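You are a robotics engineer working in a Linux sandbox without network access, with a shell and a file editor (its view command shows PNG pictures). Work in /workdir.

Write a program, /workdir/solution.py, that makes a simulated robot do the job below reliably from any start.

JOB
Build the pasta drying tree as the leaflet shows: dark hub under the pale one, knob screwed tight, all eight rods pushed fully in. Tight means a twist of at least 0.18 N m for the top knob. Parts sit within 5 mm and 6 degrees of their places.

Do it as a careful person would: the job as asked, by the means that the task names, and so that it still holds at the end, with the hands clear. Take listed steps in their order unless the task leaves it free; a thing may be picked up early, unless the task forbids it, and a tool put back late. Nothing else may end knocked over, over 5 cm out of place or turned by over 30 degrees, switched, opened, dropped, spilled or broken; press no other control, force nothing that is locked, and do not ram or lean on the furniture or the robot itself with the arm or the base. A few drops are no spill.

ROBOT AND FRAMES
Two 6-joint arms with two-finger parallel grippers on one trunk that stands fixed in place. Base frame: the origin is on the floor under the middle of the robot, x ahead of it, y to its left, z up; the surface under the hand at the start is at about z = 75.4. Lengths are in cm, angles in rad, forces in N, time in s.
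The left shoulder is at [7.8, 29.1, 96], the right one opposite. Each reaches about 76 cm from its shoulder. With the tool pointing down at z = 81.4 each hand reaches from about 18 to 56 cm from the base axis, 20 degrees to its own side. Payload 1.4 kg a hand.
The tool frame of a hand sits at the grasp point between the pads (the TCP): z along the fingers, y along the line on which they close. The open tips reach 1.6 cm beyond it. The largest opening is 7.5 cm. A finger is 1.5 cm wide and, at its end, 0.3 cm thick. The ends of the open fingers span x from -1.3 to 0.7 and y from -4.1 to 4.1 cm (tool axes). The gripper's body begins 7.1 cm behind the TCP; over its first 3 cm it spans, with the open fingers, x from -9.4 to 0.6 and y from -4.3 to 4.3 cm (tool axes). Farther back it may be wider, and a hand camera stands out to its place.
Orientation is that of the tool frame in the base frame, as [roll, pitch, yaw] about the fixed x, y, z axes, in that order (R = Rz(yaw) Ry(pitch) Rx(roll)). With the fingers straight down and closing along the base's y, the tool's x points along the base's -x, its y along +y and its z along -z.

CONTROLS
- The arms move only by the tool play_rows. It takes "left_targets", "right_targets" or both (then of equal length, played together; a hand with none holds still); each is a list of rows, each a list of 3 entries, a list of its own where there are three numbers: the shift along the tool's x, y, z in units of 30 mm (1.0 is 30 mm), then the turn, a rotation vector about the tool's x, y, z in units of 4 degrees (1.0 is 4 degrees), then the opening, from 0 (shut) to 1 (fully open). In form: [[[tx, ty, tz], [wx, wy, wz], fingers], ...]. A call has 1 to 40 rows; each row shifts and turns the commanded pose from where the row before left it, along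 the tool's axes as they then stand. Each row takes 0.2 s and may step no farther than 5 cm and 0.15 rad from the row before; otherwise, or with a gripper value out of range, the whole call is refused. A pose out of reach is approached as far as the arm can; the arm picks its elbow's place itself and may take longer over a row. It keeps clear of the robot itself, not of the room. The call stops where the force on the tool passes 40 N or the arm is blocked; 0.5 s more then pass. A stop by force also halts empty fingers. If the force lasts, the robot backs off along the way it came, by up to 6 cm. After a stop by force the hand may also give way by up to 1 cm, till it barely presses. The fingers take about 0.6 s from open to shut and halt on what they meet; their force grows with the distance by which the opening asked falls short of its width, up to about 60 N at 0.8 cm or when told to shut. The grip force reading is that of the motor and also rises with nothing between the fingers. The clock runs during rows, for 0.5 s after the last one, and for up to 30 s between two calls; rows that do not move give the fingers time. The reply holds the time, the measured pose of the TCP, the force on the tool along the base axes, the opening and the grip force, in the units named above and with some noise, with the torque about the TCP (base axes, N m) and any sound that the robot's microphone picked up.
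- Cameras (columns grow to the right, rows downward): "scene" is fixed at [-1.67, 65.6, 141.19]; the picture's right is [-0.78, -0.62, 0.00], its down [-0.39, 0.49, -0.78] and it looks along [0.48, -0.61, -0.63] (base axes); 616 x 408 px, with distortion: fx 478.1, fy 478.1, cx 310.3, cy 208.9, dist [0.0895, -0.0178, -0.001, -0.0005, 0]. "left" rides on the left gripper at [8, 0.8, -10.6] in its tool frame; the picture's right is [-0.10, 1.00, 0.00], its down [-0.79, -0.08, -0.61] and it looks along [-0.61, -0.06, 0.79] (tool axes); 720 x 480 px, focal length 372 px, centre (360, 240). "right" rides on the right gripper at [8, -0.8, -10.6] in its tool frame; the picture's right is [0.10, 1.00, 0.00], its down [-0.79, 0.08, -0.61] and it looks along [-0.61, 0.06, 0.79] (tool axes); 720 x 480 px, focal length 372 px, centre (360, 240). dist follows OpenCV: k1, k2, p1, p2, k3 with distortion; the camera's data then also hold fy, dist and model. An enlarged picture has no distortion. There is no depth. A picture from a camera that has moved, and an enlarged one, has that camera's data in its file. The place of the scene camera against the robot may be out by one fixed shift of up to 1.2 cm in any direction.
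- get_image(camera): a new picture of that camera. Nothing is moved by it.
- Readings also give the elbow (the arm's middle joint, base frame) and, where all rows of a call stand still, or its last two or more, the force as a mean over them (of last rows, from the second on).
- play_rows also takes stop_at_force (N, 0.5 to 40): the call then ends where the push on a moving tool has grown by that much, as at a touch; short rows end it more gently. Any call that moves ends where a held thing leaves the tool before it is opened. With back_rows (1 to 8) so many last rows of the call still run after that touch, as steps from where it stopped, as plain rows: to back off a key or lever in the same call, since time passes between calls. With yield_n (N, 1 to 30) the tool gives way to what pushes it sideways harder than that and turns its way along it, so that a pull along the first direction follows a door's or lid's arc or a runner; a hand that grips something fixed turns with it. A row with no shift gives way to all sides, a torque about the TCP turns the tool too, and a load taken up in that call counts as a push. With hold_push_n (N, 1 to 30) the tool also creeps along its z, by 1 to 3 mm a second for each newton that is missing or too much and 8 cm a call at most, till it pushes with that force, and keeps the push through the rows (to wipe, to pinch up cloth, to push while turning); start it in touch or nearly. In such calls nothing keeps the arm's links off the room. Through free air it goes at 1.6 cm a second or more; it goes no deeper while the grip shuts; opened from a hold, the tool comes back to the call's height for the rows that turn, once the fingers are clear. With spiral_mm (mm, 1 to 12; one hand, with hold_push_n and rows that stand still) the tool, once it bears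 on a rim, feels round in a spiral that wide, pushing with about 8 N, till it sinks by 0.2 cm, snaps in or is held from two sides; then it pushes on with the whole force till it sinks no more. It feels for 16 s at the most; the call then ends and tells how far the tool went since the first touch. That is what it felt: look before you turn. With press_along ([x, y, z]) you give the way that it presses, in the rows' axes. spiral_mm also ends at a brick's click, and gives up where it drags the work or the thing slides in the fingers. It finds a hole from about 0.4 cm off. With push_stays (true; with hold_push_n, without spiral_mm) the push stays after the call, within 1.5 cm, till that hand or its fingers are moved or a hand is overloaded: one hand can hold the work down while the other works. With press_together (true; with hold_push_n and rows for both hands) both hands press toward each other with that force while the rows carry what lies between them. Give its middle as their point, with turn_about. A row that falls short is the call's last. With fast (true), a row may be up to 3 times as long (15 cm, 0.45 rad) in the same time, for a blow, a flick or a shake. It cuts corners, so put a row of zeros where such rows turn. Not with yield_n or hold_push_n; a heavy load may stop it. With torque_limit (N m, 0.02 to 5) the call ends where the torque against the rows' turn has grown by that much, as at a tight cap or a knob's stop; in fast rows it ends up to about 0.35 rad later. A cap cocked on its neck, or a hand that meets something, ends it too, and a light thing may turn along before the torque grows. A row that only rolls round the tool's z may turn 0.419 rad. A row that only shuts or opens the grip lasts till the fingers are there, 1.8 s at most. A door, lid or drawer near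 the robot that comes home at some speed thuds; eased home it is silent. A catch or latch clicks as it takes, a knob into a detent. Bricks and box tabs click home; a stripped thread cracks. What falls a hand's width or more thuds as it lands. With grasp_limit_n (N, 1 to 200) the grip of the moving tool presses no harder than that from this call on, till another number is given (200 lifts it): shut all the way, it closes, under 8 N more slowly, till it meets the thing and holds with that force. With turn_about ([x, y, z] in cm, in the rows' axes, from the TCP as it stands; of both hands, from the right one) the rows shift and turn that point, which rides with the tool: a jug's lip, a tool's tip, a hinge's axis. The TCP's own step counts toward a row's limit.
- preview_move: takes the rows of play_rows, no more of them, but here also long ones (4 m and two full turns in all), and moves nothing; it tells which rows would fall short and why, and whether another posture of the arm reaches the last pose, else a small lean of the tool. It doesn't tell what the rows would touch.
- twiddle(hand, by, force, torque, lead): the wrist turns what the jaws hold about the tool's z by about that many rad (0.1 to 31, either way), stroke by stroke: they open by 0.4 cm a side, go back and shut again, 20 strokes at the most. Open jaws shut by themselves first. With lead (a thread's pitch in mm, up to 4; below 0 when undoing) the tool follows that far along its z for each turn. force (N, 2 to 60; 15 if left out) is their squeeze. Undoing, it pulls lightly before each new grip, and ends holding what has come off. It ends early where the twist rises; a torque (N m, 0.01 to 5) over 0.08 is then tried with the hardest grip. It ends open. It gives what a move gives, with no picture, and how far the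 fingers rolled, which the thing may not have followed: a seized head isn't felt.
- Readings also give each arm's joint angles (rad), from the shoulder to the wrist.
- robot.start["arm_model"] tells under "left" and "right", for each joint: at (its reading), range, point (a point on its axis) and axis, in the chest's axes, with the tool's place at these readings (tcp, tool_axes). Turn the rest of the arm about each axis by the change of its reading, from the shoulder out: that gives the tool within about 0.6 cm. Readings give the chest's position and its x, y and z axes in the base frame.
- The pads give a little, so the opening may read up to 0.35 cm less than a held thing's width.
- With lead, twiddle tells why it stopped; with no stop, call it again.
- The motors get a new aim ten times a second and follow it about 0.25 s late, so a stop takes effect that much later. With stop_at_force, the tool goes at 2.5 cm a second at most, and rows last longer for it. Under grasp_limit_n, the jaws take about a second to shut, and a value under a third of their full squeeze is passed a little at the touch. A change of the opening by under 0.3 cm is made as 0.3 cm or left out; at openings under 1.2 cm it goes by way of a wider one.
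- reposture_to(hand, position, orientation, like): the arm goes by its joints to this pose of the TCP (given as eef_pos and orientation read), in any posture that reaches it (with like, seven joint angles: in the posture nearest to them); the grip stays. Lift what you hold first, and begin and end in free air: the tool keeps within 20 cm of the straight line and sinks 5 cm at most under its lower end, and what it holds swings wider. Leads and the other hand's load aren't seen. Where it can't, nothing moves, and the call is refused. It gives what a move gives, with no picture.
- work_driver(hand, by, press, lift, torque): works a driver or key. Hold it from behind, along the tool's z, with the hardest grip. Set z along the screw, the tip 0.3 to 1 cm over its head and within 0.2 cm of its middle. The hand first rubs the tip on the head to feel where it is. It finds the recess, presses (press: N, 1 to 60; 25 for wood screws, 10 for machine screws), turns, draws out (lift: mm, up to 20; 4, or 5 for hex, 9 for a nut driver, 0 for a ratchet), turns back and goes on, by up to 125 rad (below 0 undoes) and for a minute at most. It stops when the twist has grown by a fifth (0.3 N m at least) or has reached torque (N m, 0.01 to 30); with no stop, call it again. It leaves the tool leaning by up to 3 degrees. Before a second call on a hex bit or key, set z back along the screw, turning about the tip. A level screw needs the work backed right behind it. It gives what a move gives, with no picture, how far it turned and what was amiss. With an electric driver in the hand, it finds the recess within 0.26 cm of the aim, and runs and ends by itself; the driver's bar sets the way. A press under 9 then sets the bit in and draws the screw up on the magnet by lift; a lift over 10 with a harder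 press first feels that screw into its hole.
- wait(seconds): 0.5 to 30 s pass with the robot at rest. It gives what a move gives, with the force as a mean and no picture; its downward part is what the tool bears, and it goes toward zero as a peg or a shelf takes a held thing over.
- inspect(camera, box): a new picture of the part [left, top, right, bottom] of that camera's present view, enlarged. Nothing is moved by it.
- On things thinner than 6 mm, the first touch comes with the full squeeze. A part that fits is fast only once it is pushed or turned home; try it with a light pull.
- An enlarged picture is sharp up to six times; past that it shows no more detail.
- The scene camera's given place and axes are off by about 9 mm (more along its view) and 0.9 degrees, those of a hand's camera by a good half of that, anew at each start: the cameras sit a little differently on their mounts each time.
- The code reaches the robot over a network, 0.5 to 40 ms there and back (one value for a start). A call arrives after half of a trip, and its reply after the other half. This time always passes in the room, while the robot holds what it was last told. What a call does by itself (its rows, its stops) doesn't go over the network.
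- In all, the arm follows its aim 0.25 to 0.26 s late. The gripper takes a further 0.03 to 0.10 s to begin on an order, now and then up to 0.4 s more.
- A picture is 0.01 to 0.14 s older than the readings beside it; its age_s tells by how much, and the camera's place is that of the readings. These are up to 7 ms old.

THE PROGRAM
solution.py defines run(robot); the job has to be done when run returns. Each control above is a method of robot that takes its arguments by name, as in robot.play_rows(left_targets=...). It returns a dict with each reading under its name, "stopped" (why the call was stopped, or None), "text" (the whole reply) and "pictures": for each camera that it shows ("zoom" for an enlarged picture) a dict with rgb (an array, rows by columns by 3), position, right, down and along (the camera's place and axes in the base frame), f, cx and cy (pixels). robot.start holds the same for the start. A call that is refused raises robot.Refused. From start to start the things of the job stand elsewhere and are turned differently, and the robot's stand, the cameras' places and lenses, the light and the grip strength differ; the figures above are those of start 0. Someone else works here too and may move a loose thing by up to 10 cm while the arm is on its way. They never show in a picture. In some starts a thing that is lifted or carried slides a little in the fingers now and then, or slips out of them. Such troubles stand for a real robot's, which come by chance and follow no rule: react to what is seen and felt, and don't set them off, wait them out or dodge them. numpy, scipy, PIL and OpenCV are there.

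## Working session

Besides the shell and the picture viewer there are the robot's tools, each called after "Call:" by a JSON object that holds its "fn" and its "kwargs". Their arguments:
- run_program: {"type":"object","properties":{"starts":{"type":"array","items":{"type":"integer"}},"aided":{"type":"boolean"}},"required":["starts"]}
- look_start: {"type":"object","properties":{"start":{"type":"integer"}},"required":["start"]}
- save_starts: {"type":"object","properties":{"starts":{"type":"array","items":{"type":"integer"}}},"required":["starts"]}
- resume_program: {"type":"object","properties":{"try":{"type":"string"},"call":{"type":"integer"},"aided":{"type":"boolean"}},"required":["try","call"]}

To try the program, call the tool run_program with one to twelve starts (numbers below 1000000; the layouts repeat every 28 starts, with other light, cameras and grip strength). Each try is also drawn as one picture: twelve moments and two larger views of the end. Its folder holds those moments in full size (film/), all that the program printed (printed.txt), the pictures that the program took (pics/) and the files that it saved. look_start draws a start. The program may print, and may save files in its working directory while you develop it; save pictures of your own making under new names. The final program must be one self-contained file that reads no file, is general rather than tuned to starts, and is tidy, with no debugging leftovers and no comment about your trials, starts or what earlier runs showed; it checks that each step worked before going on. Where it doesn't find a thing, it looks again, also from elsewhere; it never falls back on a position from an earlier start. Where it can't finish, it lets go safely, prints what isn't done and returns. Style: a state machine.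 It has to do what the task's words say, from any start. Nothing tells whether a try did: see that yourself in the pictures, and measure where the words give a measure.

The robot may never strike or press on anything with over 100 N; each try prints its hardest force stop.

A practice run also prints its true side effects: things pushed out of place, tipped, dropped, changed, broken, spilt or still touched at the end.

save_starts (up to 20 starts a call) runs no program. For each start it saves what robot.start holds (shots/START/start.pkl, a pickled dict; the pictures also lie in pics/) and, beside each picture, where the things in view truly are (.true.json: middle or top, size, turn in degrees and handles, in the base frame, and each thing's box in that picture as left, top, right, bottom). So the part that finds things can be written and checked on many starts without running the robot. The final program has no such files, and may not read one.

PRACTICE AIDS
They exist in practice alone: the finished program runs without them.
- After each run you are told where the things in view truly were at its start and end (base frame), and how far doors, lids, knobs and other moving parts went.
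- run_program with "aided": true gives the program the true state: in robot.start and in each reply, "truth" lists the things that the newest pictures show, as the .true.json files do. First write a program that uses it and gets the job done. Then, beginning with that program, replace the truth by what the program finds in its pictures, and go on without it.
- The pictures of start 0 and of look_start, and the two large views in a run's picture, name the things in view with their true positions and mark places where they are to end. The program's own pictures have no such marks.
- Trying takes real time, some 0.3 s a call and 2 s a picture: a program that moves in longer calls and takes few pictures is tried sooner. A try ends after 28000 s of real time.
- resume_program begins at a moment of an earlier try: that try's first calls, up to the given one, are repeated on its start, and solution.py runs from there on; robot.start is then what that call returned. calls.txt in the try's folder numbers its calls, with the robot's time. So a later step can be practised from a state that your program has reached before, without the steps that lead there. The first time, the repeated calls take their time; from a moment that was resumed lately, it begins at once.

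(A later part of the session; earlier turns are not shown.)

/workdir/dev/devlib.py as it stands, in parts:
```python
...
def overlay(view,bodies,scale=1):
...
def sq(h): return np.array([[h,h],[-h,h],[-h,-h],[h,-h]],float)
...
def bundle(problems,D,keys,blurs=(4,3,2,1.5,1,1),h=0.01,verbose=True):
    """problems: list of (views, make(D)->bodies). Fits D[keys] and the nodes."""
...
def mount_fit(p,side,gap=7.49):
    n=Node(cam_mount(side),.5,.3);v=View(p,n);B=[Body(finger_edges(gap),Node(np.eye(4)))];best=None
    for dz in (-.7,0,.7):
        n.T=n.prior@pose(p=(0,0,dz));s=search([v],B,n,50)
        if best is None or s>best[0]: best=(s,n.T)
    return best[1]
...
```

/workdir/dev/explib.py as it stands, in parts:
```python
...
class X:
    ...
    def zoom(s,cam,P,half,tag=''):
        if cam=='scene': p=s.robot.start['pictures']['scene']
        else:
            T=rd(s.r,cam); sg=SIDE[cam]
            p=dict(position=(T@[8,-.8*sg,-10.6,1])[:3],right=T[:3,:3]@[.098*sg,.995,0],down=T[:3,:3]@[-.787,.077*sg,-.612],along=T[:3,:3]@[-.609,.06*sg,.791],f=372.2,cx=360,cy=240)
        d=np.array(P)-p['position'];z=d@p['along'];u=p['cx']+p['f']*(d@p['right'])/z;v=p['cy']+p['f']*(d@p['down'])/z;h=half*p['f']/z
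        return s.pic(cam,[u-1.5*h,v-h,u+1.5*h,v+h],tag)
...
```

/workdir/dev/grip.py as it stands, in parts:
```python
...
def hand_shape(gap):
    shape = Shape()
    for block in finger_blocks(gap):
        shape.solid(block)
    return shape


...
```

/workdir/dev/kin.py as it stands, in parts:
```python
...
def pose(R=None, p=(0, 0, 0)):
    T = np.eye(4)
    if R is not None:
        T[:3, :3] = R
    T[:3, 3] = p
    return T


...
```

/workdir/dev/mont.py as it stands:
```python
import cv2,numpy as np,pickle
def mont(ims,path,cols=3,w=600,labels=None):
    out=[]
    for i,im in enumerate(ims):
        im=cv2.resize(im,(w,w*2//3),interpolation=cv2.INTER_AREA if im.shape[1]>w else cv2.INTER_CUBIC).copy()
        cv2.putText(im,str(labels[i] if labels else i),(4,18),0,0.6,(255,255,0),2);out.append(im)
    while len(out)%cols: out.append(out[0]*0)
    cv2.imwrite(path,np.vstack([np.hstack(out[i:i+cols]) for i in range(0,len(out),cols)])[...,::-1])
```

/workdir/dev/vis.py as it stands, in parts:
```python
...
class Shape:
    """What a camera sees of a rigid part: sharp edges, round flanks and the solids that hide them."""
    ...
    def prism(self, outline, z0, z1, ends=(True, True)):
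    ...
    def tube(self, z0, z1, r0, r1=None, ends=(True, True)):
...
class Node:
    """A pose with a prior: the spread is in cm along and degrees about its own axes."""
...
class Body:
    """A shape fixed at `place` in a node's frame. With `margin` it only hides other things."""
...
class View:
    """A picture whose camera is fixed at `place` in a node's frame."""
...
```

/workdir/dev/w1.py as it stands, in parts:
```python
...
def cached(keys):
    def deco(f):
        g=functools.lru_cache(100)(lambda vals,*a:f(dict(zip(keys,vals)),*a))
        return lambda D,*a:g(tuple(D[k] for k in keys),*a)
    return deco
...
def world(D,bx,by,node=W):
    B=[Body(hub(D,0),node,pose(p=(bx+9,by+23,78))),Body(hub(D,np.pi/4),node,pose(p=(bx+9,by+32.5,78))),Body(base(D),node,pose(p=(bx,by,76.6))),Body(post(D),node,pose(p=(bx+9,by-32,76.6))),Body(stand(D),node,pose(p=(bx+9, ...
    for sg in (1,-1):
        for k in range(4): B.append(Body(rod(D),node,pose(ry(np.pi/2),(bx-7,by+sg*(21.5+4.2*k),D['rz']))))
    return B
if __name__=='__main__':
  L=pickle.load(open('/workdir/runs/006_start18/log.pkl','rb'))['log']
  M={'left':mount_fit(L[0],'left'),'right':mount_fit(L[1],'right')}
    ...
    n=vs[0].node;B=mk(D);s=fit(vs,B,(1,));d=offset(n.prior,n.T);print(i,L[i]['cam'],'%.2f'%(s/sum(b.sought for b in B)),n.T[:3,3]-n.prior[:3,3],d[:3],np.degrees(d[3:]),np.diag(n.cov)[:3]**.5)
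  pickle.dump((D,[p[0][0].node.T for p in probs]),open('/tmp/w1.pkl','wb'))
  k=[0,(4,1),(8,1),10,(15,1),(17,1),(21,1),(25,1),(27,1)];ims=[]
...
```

View /workdir/start0/pics/000_scene.png

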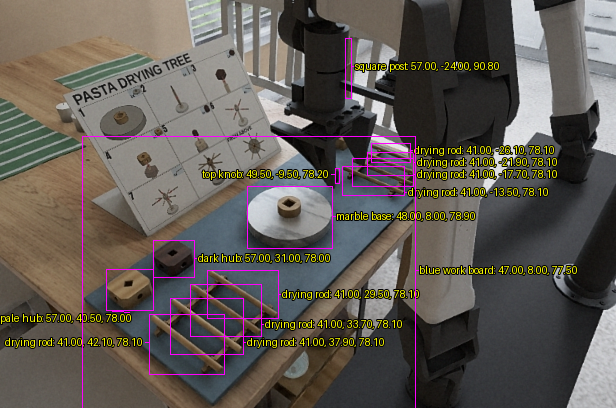

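```bash
cd /workdir; python3 dev/w1.py | tail -30; cat shots/0/pics/*scene*.true.json | head -80; ls runs/006_start18 runs/006_start18/*
```

```text
[array([-0.41, -0.05,  0.87, -0.  , -0.  , -0.  ]), array([-0.3 ,  0.02, -1.1 ,  0.  , -0.  , -0.  ])]
{'hc': '0.786+-0.003', 'hh': '0.633+-0.005', 'hr': '0.615+-0.004', 'br': '8.790+-0.007', 'bh': '2.603+-0.010', 'cr': '2.391+-0.002', 'ch': '4.671+-0.010', 'sh': '1.125+-0.003', 'p1': '22.065+-0.103', 'p2': '27.615+-0.112', 'sw': '0.600+-0.003', 'st': '0.248+-0.008', 'bl': '2.488+-0.004', 'bz': '2.955+-0.008', 'rr': '0.503+-0.002', 'rl': '7.866+-0.010', 'bx': '15.850+-0.006', 'by': '37.924+-0.006'}
{'hc': '0.786+-0.003', 'hh': '0.631+-0.005', 'hr': '0.615+-0.004', 'br': '8.790+-0.007', 'bh': '2.610+-0.009', 'cr': '2.391+-0.002', 'ch': '4.679+-0.010', 'sh': '1.125+-0.003', 'p1': '21.687+-0.101', 'p2': '27.272+-0.110', 'sw': '0.601+-0.003', 'st': '0.275+-0.007', 'bl': '2.488+-0.004', 'bz': '2.957+-0.008', 'rr': '0.503+-0.002', 'rl': '7.869+-0.010', 'bx': '15.851+-0.006', 'by': '37.924+-0.006'}
{'hc': '0.786+-0.003', 'hh': '0.632+-0.005', 'hr': '0.615+-0.004', 'br': '8.793+-0.007', 'bh': '2.608+-0.009', 'cr': '2.392+-0.002', 'ch': '4.676+-0.010', 'sh': '1.124+-0.003', 'p1': '21.742+-0.103', 'p2': '27.311+-0.113', 'sw': '0.602+-0.003', 'st': '0.273+-0.008', 'bl': '2.488+-0.004', 'bz': '2.956+-0.008', 'rr': '0.503+-0.002', 'rl': '7.869+-0.010', 'bx': '15.853+-0.006', 'by': '37.924+-0.006'}
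0 left 0.90 [0.37 0.7  0.06] [-0.37  0.7  -0.05] [-1.16  3.04  4.65] [0.05 0.04 0.03]
1 right 0.87 [-0.2   0.27  0.2 ] [ 0.2   0.27 -0.2 ] [-1.47  0.11  0.61] [0.05 0.04 0.03]
2 left 0.89 [-0.22  0.01 -0.06] [0.22 0.01 0.02] [0.63 3.77 4.56] [0.05 0.04 0.03]
3 left 0.88 [-0.26  0.08 -0.58] [0.51 0.08 0.37] [0.48 3.85 4.56] [0.02 0.02 0.02]
4 left 0.89 [-0.11  0.58 -0.06] [0.12 0.58 0.04] [0.57 3.58 4.65] [0.   0.01 0.01]
6 left 0.74 [-0.17  0.05 -0.09] [0.18 0.05 0.06] [1.04 3.56 4.44] [0.   0.01 0.01]
8 left 0.85 [ 0.05 -0.3  -0.29] [-0.09 -0.23  0.34] [2.32 2.65 3.73] [0.01 0.01 0.01]
10 left 0.92 [0.34 0.16 0.27] [-0.29  0.16 -0.32] [1.18 2.65 4.47] [0.06 0.03 0.03]
11 left 0.92 [-0.12 -0.05  0.15] [ 0.12  0.04 -0.15] [-1.26  3.15  4.78] [0.03 0.03 0.03]
12 left 0.91 [ 0.31 -0.33 -0.28] [-0.39  0.03  0.36] [3.56 1.5  4.  ] [0.03 0.04 0.03]
13 left 0.88 [ 0.66  1.19 -0.24] [0.18 1.35 0.21] [0.2  3.27 4.63] [0.02 0.01 0.02]
15 left 0.91 [ 0.54  1.26 -0.72] [0.59 1.35 0.49] [0.17 4.09 4.92] [0.01 0.01 0.01]
17 left 0.93 [ 0.5   0.69 -0.56] [0.79 0.61 0.18] [2.6  2.23 2.91] [0.01 0.01 0.01]
19 left 0.70 [ 0.46  0.79 -0.6 ] [-0.1   0.8   0.74] [-6.88  3.19 -2.54] [0.01 0.01 0.01]
21 right 0.93 [-0.33  0.14  0.39] [ 0.18  0.14 -0.48] [-1.59 -1.42  0.55] [0.02 0.01 0.02]
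23 right 0.79 [-0.28 -0.18  0.43] [-0.   -0.13 -0.53] [-1.34 -0.65  0.79] [0.01 0.01 0.01]
25 right 0.85 [-0.92  0.09  0.35] [-0.01  0.1  -0.99] [-1.68 -1.59  0.15] [0.24 0.08 0.12]
27 right 0.84 [-0.68 -0.48  0.7 ] [-0.3  -0.15 -1.04] [-2.24 -2.08 -0.82] [0.24 0.06 0.08]
29 right 0.87 [-0.81  0.28  0.02] [ 0.53 -0.01 -0.67] [-1.45 -0.32  0.73] [0.13 0.07 0.04]
31 right 0.88 [0.15 0.19 0.12] [-0.13  0.19 -0.15] [-1.79 -1.71  0.55] [0.06 0.03 0.03]
{"time_s": 0.0, "things": [{"name": "square post", "centre": [57.0, -24.0, 90.8], "size": [1.8, 1.8, 28.5], "yaw": -90.0, "tilt": 0, "foot_top_z": [76.6, 105.0], "box": [345, 38, 351, 98]}, {"name": "dark hub", "centre": [57.0, 31.0, 78.0], "size": [5.6, 5.6, 2.8], "yaw": -90.0, "tilt": 0, "foot_top_z": [76.6, 79.4], "box": [153, 240, 194, 277]}, {"name": "drying rod", "centre": [41.0, 29.5, 78.1], "size": [16.0, 1.0, 1.0], "yaw": 0.0, "tilt": 0, "foot_top_z": [77.6, 78.6], "box": [207, 270, 278, 318]}, {"name": "drying rod", "centre": [41.0, 33.7, 78.1], "size": [16.0, 1.0, 1.0], "yaw": 0.0, "tilt": 0, "foot_top_z": [77.6, 78.6], "box": [190, 284, 261, 336]}, {"name": "drying rod", "centre": [41.0, 37.9, 78.1], "size": [16.0, 1.0, 1.0], "yaw": 0.0, "tilt": 0, "foot_top_z": [77.6, 78.6], "box": [170, 298, 243, 354]}, {"name": "drying rod", "centre": [41.0, 42.1, 78.1], "size": [16.0, 1.0, 1.0], "yaw": 0.0, "tilt": 0, "foot_top_z": [77.6, 78.6], "box": [149, 314, 224, 374]}, {"name": "pale hub", "centre": [57.0, 40.5, 78.0], "size": [5.6, 5.6, 2.8], "yaw": -90.0, "tilt": 0, "foot_top_z": [76.6, 79.4], "box": [106, 269, 153, 310]}, {"name": "drying rod", "centre": [41.0, -13.5, 78.1], "size": [16.0, 1.0, 1.0], "yaw": 0.0, "tilt": 0, "foot_top_z": [77.6, 78.6], "box": [342, 166, 404, 195]}, {"name": "drying rod", "centre": [41.0,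 -17.7, 78.1], "size": [16.0, 1.0, 1.0], "yaw": 0.0, "tilt": 0, "foot_top_z": [77.6, 78.6], "box": [352, 158, 413, 186]}, {"name": "drying rod", "centre": [41.0, -21.9, 78.1], "size": [16.0, 1.0, 1.0], "yaw": 0.0, "tilt": 0, "foot_top_z": [77.6, 78.6], "box": [367, 152, 413, 175]}, {"name": "drying rod", "centre": [41.0, -26.1, 78.1], "size": [16.0, 1.0, 1.0], "yaw": 0.0, "tilt": 0, "foot_top_z": [77.6, 78.6], "box": [371, 143, 410, 162]}, {"name": "top knob", "centre": [49.5, -9.5, 78.2], "size": [3.2, 3.2, 3.2], "yaw": -70.0, "tilt": 0, "foot_top_z": [76.6, 79.8], "box": [335, 168, 339, 183]}, {"name": "marble base", "centre": [48.0, 8.0, 78.9], "size": [17.6, 17.6, 4.7], "yaw": -90.0, "tilt": 0, "foot_top_z": [76.6, 81.3], "box": [247, 186, 332, 248]}, {"name": "blue work board", "centre": [47.0, 8.0, 77.5], "size": [76.0, 32.0, 4.2], "yaw": -90.0, "tilt": 0, "foot_top_z": [75.4, 79.6], "box": [82, 136, 415, 409]}]}runs/006_start18/calls.txt
runs/006_start18/film.png
runs/006_start18/log.pkl
runs/006_start18/printed.txt
runs/006_start18/solution.py

runs/006_start18:
calls.txt
film
film.png
log.pkl
pics
printed.txt
solution.py

runs/006_start18/film:
00_0s.png
01_5s.png
02_12s.png
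03_18s.png
04_24s.png
05_30s.png
06_30s.png
07_36s.png
08_41s.png
09_49s.png
10_51s.png
11_51s.png

runs/006_start18/pics:
000_left.json
000_left.png
000_right.json
000_right.png
000_scene.json
000_scene.png
001_left.json
001_left.png
002_right.json
002_right.png
005_left.json
005_left.png
008_left.json
008_left.png
010_left.json
010_left.png
011_zoom.json
011_zoom.png
013_left.json
013_left.png
014_zoom.json
014_zoom.png
016_left.json
016_left.png
017_zoom.json
017_zoom.png
020_left.json
020_left.png
022_left.json
022_left.png
025_left.json
025_left.png
027_left.json
027_left.png
028_zoom.json
028_zoom.png
030_left.json
030_left.png
031_zoom.json
031_zoom.png
034_left.json
034_left.png
035_zoom.json
035_zoom.png
037_left.json
037_left.png
038_zoom.json
038_zoom.png
042_right.json
042_right.png
043_zoom.json
043_zoom.png
045_right.json
045_right.png
046_zoom.json
046_zoom.png
048_right.json
048_right.png
049_zoom.json
049_zoom.png
052_right.json
052_right.png
053_zoom.json
053_zoom.png
055_right.json
055_right.png
056_zoom.json
056_zoom.png
059_right.json
059_right.png
065_left.json
065_left.png
066_zoom.json
066_zoom.png
067_right.json
067_right.png
070_left.json
070_left.png
071_zoom.json
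071_zoom.png
072_right.json
072_right.png
073_scene.json
073_scene.png
```

View /tmp/a.jpg

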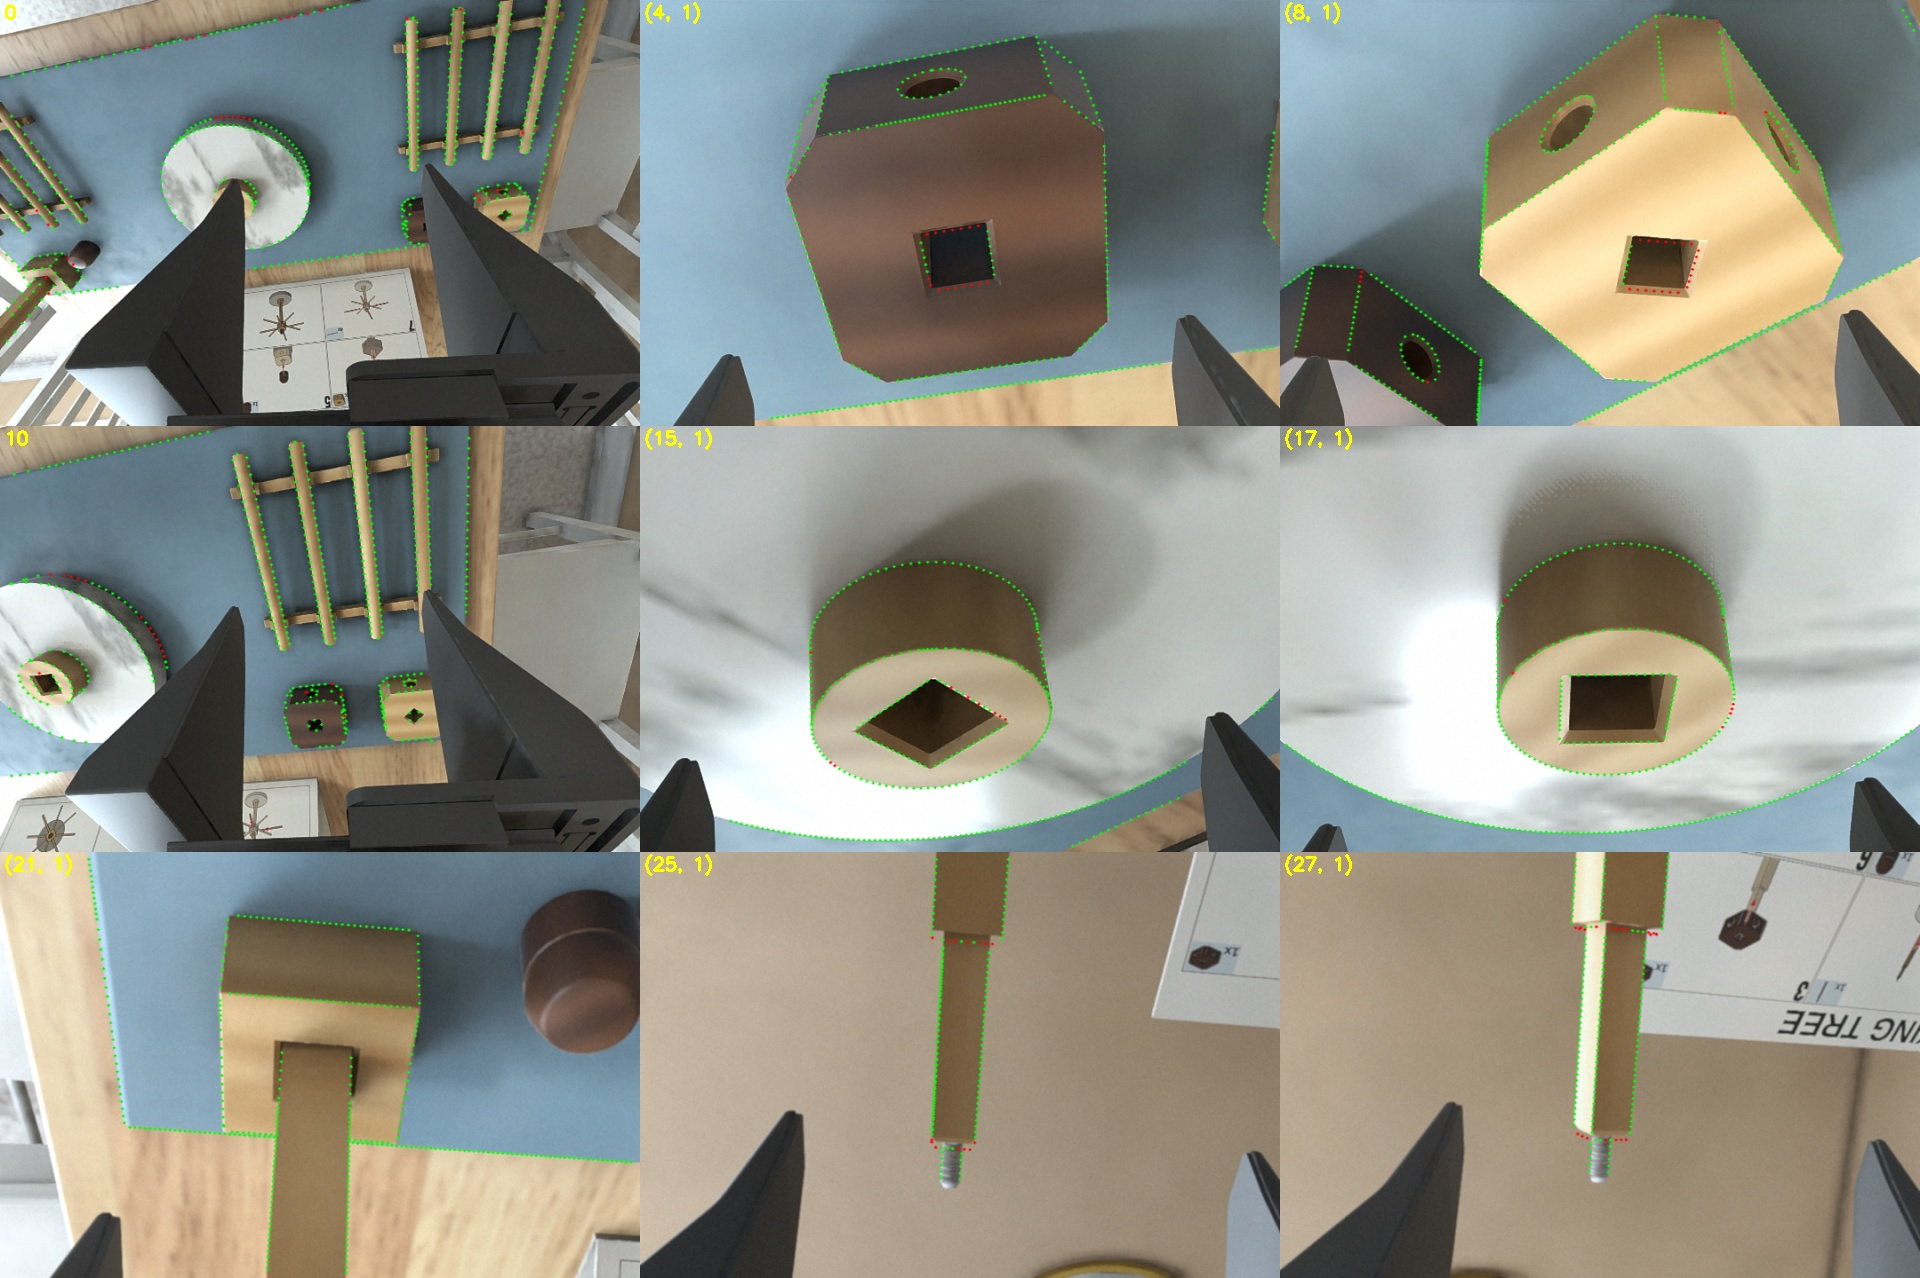

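```bash
cd /workdir; ls runs/002_start1/* runs/004_start0/pics runs/005_start16/pics; python3 - <<'E'
import sys;sys.path.insert(0,'dev')
from mont import mont
import cv2,glob
fs=sorted(glob.glob('runs/004_start0/pics/*zoom.png'))+sorted(glob.glob('runs/002_start1/pics/*zoom.png'))
mont([cv2.imread(f)[...,::-1] for f in fs],'/tmp/b.jpg',cols=5,w=390,labels=[f[5:8]+f[-13:-9] for f in fs])
E
```

```text
runs/002_start1/pics:
000_left.json
000_left.png
000_right.json
000_right.png
000_scene.json
000_scene.png

runs/004_start0/pics:
000_left.json
000_left.png
000_right.json
000_right.png
000_scene.json
000_scene.png
001_zoom.json
001_zoom.png
002_zoom.json
002_zoom.png
003_zoom.json
003_zoom.png
004_zoom.json
004_zoom.png
005_zoom.json
005_zoom.png
006_zoom.json
006_zoom.png
007_zoom.json
007_zoom.png
008_zoom.json
008_zoom.png
009_zoom.json
009_zoom.png
010_zoom.json
010_zoom.png
011_zoom.json
011_zoom.png

runs/005_start16/pics:
000_left.json
000_left.png
000_right.json
000_right.png
000_scene.json
000_scene.png
065_left.json
065_left.png
```

View /tmp/b.jpg

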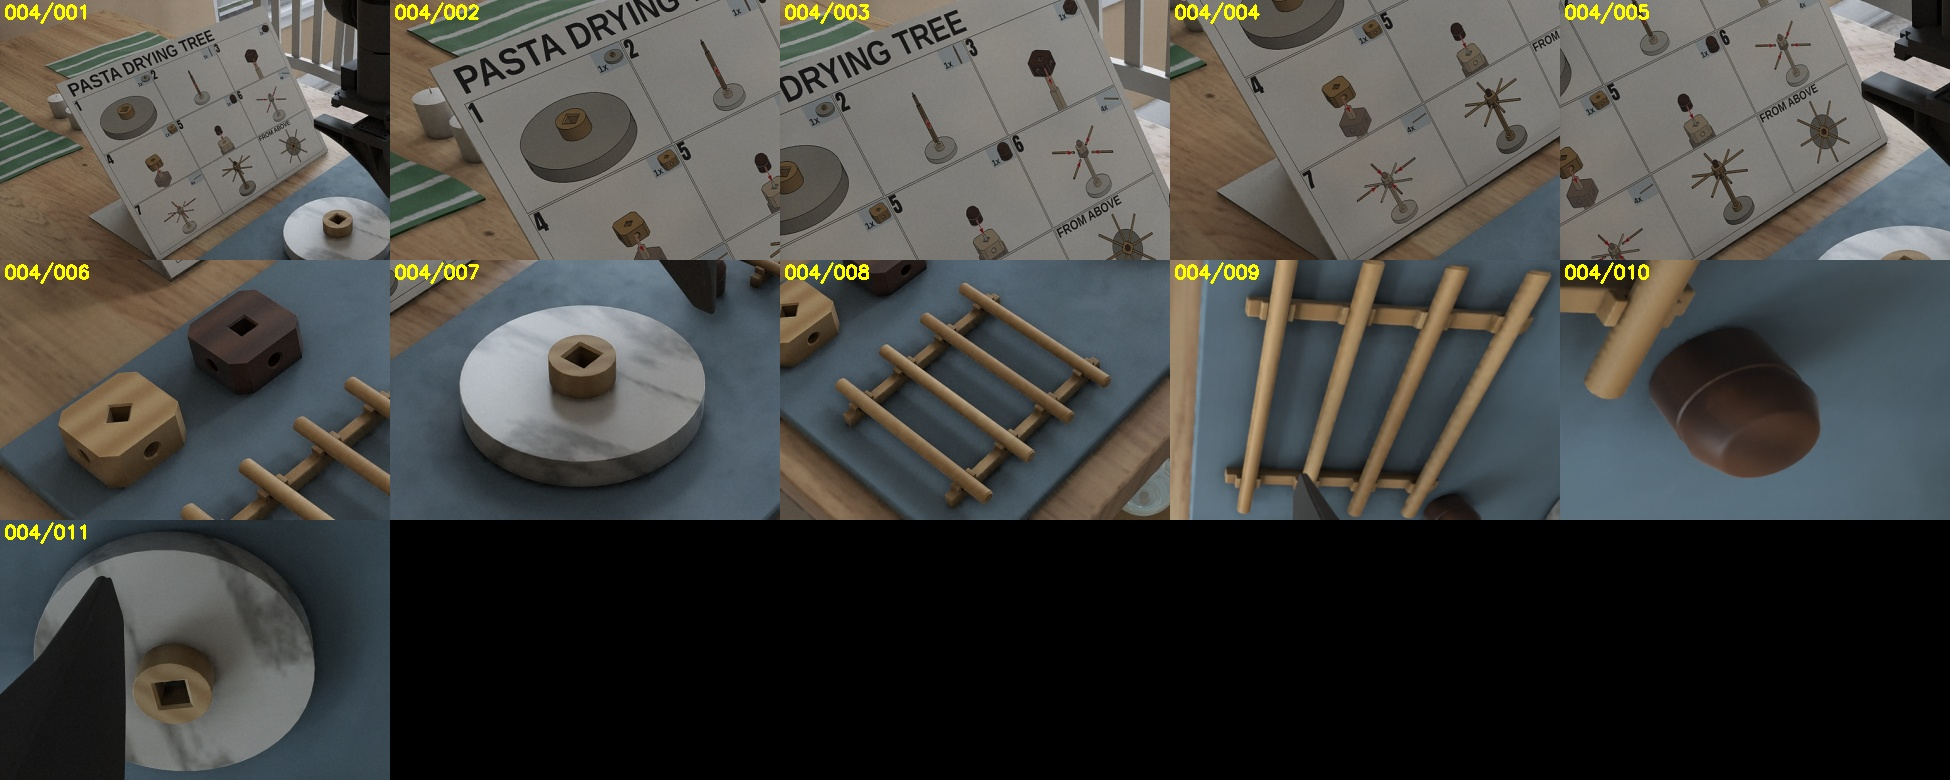

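```bash
cd /workdir; python3 - <<'E'
import sys;sys.path.insert(0,'dev')
from mont import mont
import cv2,glob,pickle
L=pickle.load(open('runs/006_start18/log.pkl','rb'))['log']
print([(i,p['cam'],p['tag'],p['zoom'] is not None) for i,p in enumerate(L)])
fs=['runs/004_start0/pics/008_zoom.png','runs/004_start0/pics/009_zoom.png','runs/004_start0/pics/010_zoom.png']
mont([cv2.imread(f)[...,::-1] for f in fs]+[L[i]['rgb'] for i in (3,24,30)],'/tmp/b.jpg',cols=3,w=660)
E
```

```text
[(0, 'left', 'start', False), (1, 'right', 'start', False), (2, 'left', 'hubs', False), (3, 'left', 'hubs', False), (4, 'left', 'dark', False), (5, 'left', 'darkz', True), (6, 'left', 'pale', False), (7, 'left', 'palez', True), (8, 'left', 'pale', False), (9, 'left', 'palez', True), (10, 'left', 'rods', False), (11, 'left', 'rods', False), (12, 'left', 'rods', False), (13, 'left', 'base', False), (14, 'left', 'basez', True), (15, 'left', 'base', False), (16, 'left', 'basez', True), (17, 'left', 'base', False), (18, 'left', 'basez', True), (19, 'left', 'base', False), (20, 'left', 'basez', True), (21, 'right', 'post', False), (22, 'right', 'postz', True), (23, 'right', 'knob', False), (24, 'right', 'knobz', True), (25, 'right', 'top', False), (26, 'right', 'topz', True), (27, 'right', 'top', False), (28, 'right', 'topz', True), (29, 'right', 'top', False), (30, 'right', 'topz', True), (31, 'right', 'rods', False), (32, 'left', 'grip', False), (33, 'scene', 'grip', True), (34, 'right', 'grip', False), (35, 'left', 'grip', False), (36, 'scene', 'grip', True), (37, 'right', 'grip', False), (38, 'scene', '', False)]
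```

View /tmp/b.jpg

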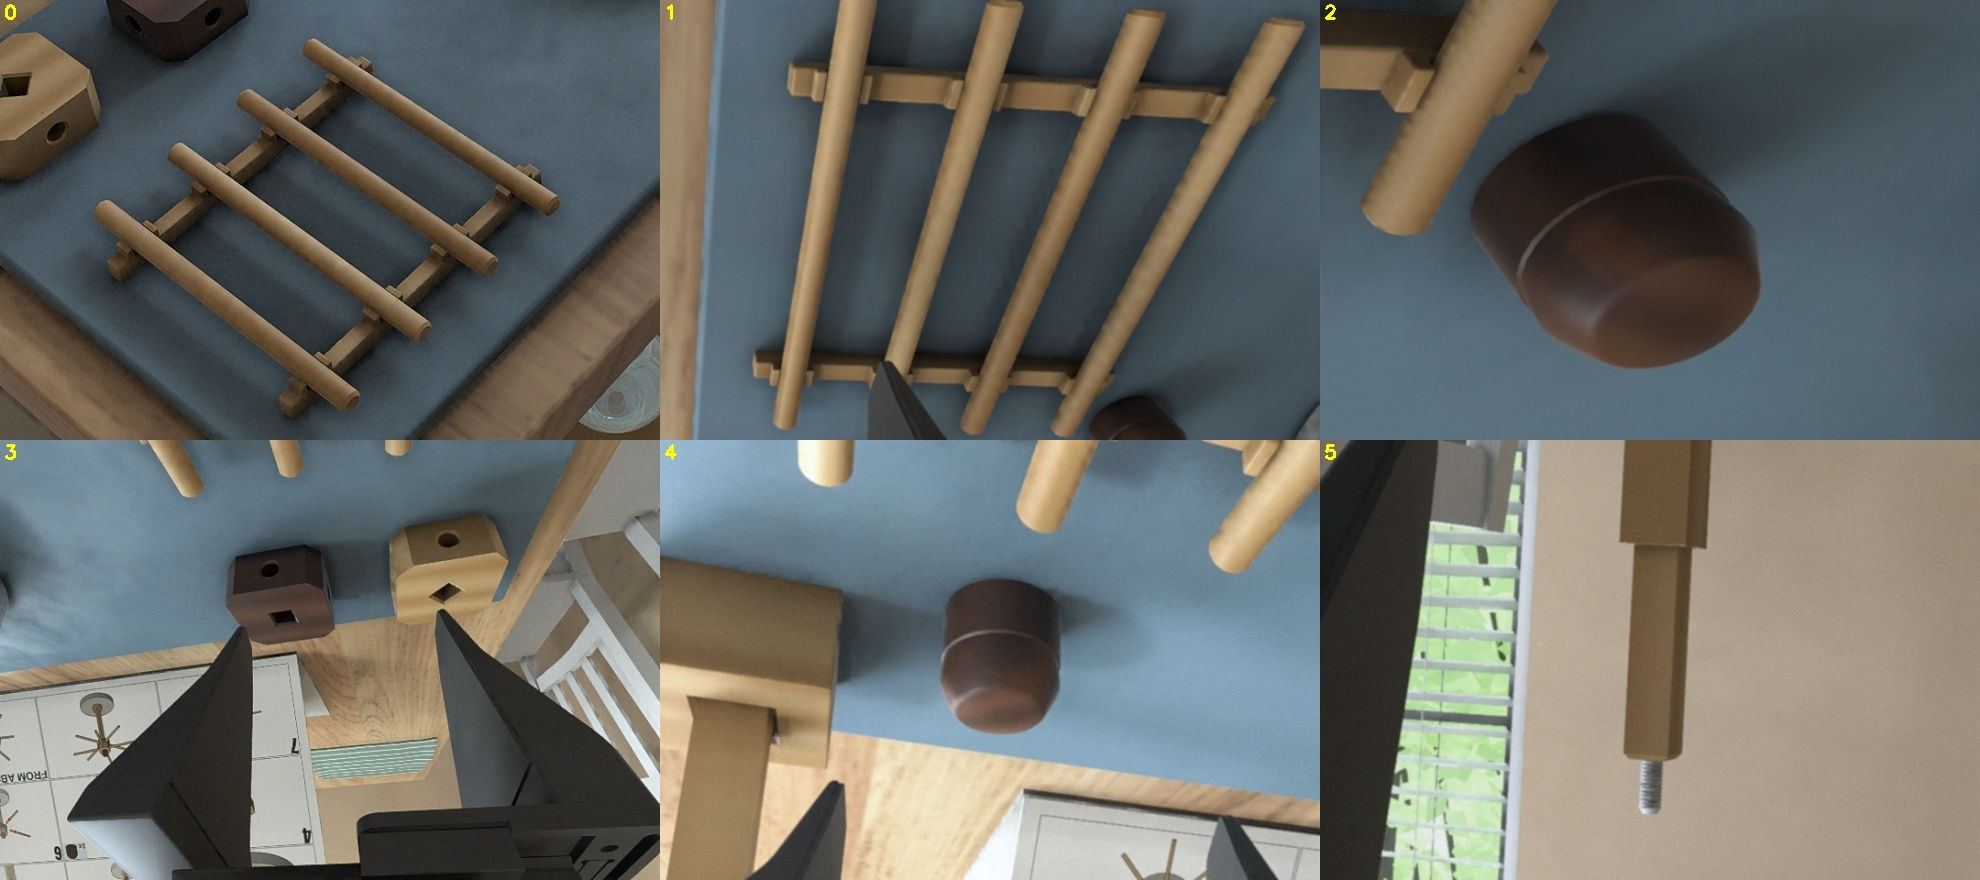

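```bash
cd /workdir; cat > dev/w2.py <<'E'
from w1 import *
D,Ts=pickle.load(open('/tmp/w1.pkl','rb'))
D.update(ro=5.5,rh=1.0,rw=.4,re=7.8,rc=27.8,k1=1.6,kh=1.7,k2=1.52,kz=2.2,k3=1.2,kt=3.15,hh=.76,p1=21.5,p2=27.1)
@cached(['rh','rw','re'])
def bar(D):
    s=Shape();s.prism(sq(1)*(D['rw'],D['re']),0,D['rh']);return s
@cached(['k1','kh','k2','kz','k3','kt'])
def knob(D):
    s=Shape();s.tube(0,D['kh'],D['k1']);s.tube(D['kh'],D['kz'],D['k2'],ends=(False,False));s.tube(D['kz'],D['kt'],D['k2'],D['k3'],ends=(False,True));return s
L=pickle.load(open('/workdir/runs/006_start18/log.pkl','rb'))['log']
M={'left':mount_fit(L[0],'left'),'right':mount_fit(L[1],'right')}
kp=[t for p in L for t in (p['truth'] or []) if t['name']=='top knob'][0];print(kp)
KN=Node(pose(p=np.array(kp['centre'])-(0,0,1.6)),(.1,.1,.001),0)
def w2(D,n): return world(D,43,3)+[Body(bar(D),W,pose(p=(36+a*D['ro'],3+b*D['rc'],76.6))) for a in (1,-1) for b in (1,-1)]+[Body(knob(D),KN),Body(hand_shape(7.5),n,margin=.15)]
probs=[];ids=[]
for i,p in enumerate(L[:32]):
    if p['zoom'] is not None: probs[-1][0].append(View(p,n,M[p['cam']]));continue
    n=Node(Ts[len(probs)],.3,1);v=View(p,n,M[p['cam']]);probs.append(([v],lambda D,n=n:w2(D,n)));ids.append(i)
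use=[probs[ids.index(i)] for i in (0,1,2,10,11,12,21,23,31)]
bundle(use,D,['ro','rh','rw','re','rc','k1','kh','k2','kz','k3','kt','rz'],(5,4,3,2,2,1.5,1.5,1,1))
ims=[]
for i,j in [(11,0),(12,0),(31,0),(23,1),(21,1),(23,0)]:
    vs,mk=probs[ids.index(i)];fit(vs,mk(D),(2,1));ims.append(overlay(vs[j],mk(D)))
mont(ims,'/tmp/a.jpg',w=660)
E
cd dev; python3 w2.py
```

```text
{'name': 'top knob', 'centre': [49.4, -22.2, 78.2], 'size': [3.2, 3.2, 3.2], 'yaw': -14.0, 'tilt': 0, 'foot_top_z': [76.6, 79.8]}
5 share 0.84 rms 3.47 maxstep 0.193
4 share 0.83 rms 2.65 maxstep 0.022
3 share 0.81 rms 1.89 maxstep 0.042
2 share 0.78 rms 1.20 maxstep 0.056
2 share 0.78 rms 1.18 maxstep 0.012
1.5 share 0.76 rms 0.89 maxstep 0.032
1.5 share 0.77 rms 0.88 maxstep 0.008
1 share 0.73 rms 0.66 maxstep 0.010
1 share 0.73 rms 0.66 maxstep 0.004
{'ro': '5.487+-0.007', 'rh': '0.988+-0.019', 'rw': '0.401+-0.005', 're': '7.761+-0.020', 'rc': '27.797+-0.020', 'k1': '1.566+-0.008', 'kh': '1.469+-0.012', 'k2': '1.564+-0.014', 'kz': '2.217+-0.062', 'k3': '1.220+-0.006', 'kt': '2.898+-0.012', 'rz': '78.071+-0.011'}
```

View /tmp/a.jpg

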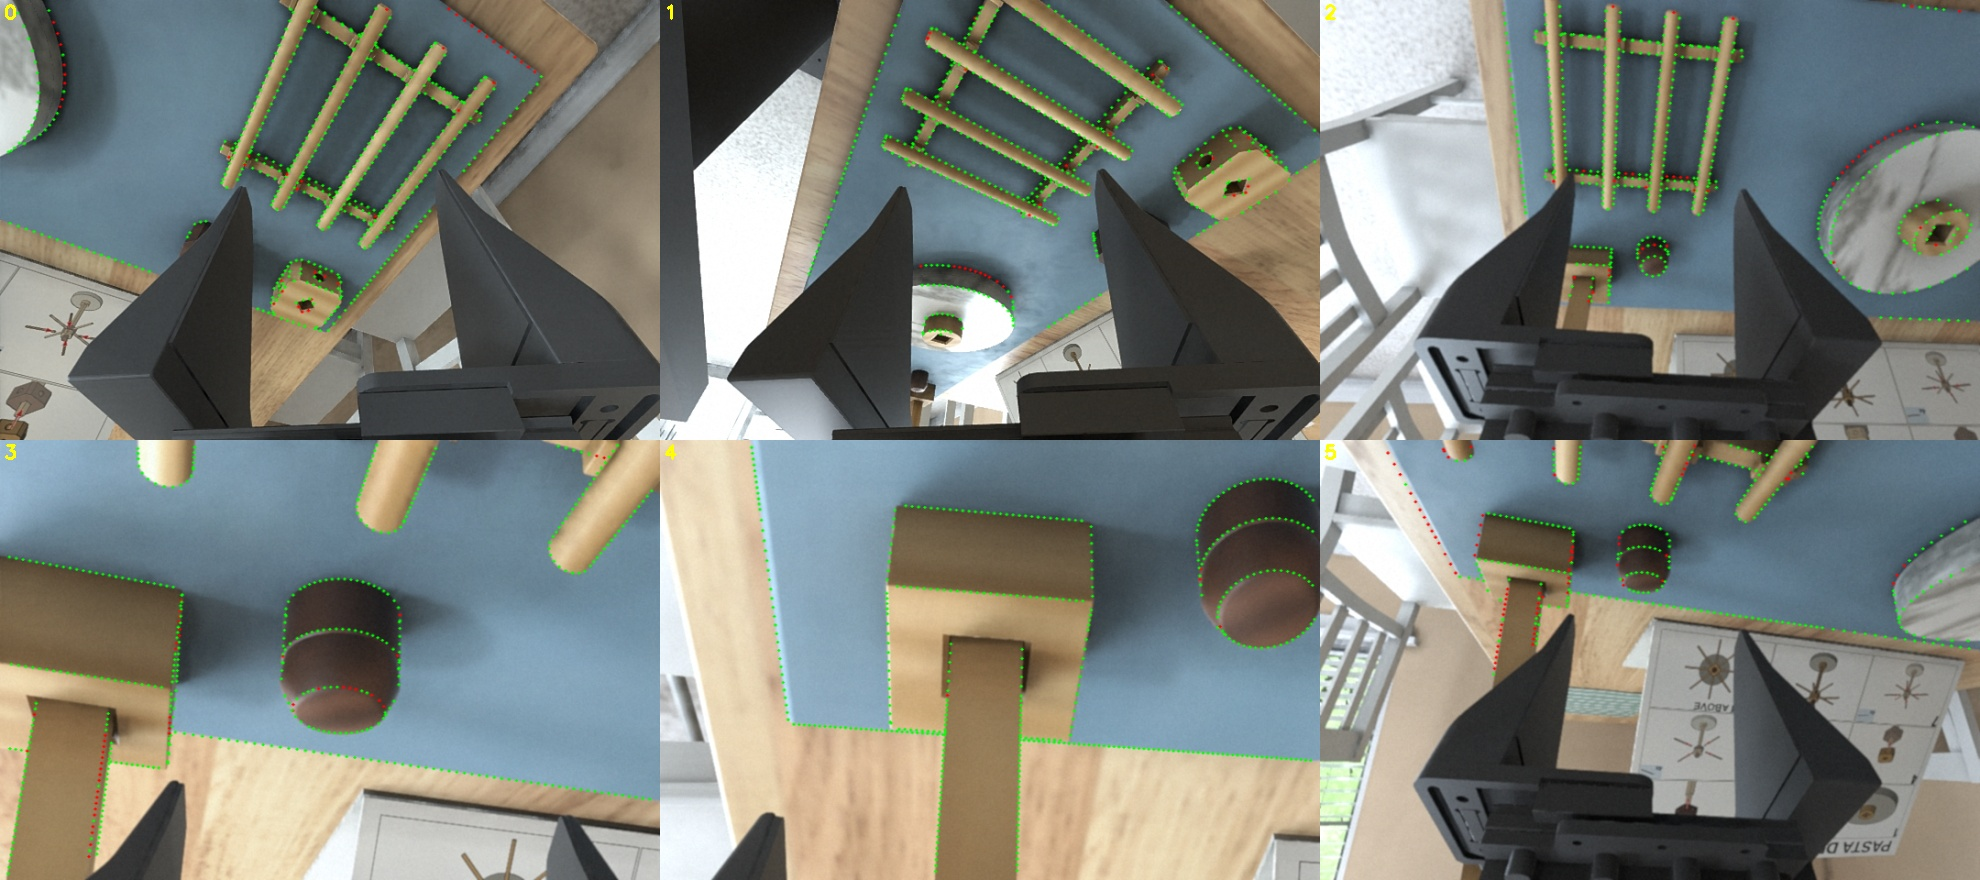

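```bash
cd /workdir; python3 - <<'E'
import json,glob,collections,pickle
for n in range(28):
    d={}
    for f in glob.glob(f'shots/{n}/pics/*.true.json'):
        for t in json.load(open(f))['things']: d[t['name']]=t
    b=d.get('marble base')['centre']
    print(n,b[:2],{k:([round(t['centre'][0]-b[0],1),round(t['centre'][1]-b[1],1),t['centre'][2]],t['size'],t['yaw'],t['tilt']) for k,t in d.items() if k not in('marble base','drying rod','dark hub','pale hub','square post','blue work board')})
s=pickle.load(open('shots/0/start.pkl','rb'));print(s.keys());print({k:v for k,v in s['pictures']['left'].items() if k!='rgb'});print({k:v for k,v in s['pictures']['scene'].items() if k!='rgb'})
E
python3 - <<'E'
import sys;sys.path.insert(0,'/workdir/dev')
from mont import mont
import cv2
mont([cv2.imread(f'/workdir/shots/{n}/pics/000_scene.png')[...,::-1] for n in range(28)],'/tmp/b.jpg',cols=6,w=330)
E
```

```text
0 [48.0, 8.0] {'top knob': ([1.5, -17.5, 78.2], [3.2, 3.2, 3.2], -70.0, 0)}
1 [48.0, 3.0] {'top knob': ([8.1, -26.6, 78.2], [3.2, 3.2, 3.2], -109.0, 0)}
2 [43.0, -7.0] {'top knob': ([17.3, -19.6, 77.0], [3.2, 3.2, 3.2], -88.0, 88)}
3 [43.0, -7.0] {'top knob': ([13.4, -20.3, 78.2], [3.2, 3.2, 3.2], 175.0, 0)}
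4 [38.0, -2.0] {'top knob': ([18.0, -23.3, 77.0], [3.2, 3.2, 3.2], -91.0, 88), 'pasta tree leaflet': ([29.5, 0.0, 88.7], [42.0, 19.3, 26.5], -90.0, 0)}
5 [43.0, -7.0] {'top knob': ([12.1, -24.4, 78.2], [3.2, 3.2, 3.2], 15.0, 0)}
6 [48.0, 3.0] {'top knob': ([10.8, -26.1, 78.2], [3.2, 3.2, 3.2], 61.0, 0)}
7 [48.0, 8.0] {'top knob': ([12.7, -27.2, 78.2], [3.2, 3.2, 3.2], 10.0, 0)}
8 [38.0, -2.0] {'top knob': ([18.4, -26.6, 77.0], [3.2, 3.2, 3.2], -89.0, 0), 'pasta tree leaflet': ([29.5, 0.0, 88.7], [42.0, 19.3, 26.5], -90.0, 0)}
9 [48.0, 3.0] {'top knob': ([13.3, -22.8, 78.2], [3.2, 3.2, 3.2], -112.0, 0)}
10 [48.0, 3.0] {'top knob': ([10.3, -17.6, 78.2], [3.2, 3.2, 3.2], -107.0, 0)}
11 [38.0, -7.0] {'top knob': ([14.6, -24.3, 78.2], [3.2, 3.2, 3.2], -58.0, 0), 'pasta tree leaflet': ([29.5, 0.0, 88.7], [42.0, 19.3, 26.5], -90.0, 0)}
12 [48.0, 8.0] {'top knob': ([1.6, -17.8, 78.2], [3.2, 3.2, 3.2], 163.0, 0)}
13 [48.0, 3.0] {'top knob': ([12.0, -19.1, 78.2], [3.2, 3.2, 3.2], 102.0, 0)}
14 [38.0, -2.0] {'top knob': ([1.7, -17.3, 78.2], [3.2, 3.2, 3.2], 95.0, 0), 'pasta tree leaflet': ([29.5, 0.0, 88.7], [42.0, 19.3, 26.5], -90.0, 0)}
15 [43.0, 13.0] {'top knob': ([5.5, -27.1, 78.2], [3.2, 3.2, 3.2], 129.0, 0)}
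16 [53.0, 8.0] {'top knob': ([13.4, -20.5, 78.2], [3.2, 3.2, 3.2], 41.0, 0)}
17 [43.0, 3.0] {'top knob': ([-10.1, -39.8, 77.5], [3.2, 3.2, 3.2], -19.0, 25)}
18 [43.0, 3.0] {'top knob': ([6.4, -25.2, 78.2], [3.2, 3.2, 3.2], -14.0, 0)}
19 [43.0, -2.0] {'top knob': ([13.0, -25.3, 78.2], [3.2, 3.2, 3.2], 47.0, 0)}
20 [43.0, 8.0] {'top knob': ([12.9, -22.5, 78.2], [3.2, 3.2, 3.2], 57.0, 0)}
21 [48.0, 13.0] {'top knob': ([14.9, -17.6, 78.2], [3.2, 3.2, 3.2], -161.0, 0)}
22 [43.0, -2.0] {'top knob': ([13.6, -27.4, 78.2], [3.2, 3.2, 3.2], 6.0, 0)}
23 [48.0, 3.0] {'top knob': ([4.8, -27.5, 78.2], [3.2, 3.2, 3.2], 140.0, 0)}Traceback (most recent call last):
  File "<stdin>", line 6, in <module>
TypeError: 'NoneType' object is not subscriptable
```

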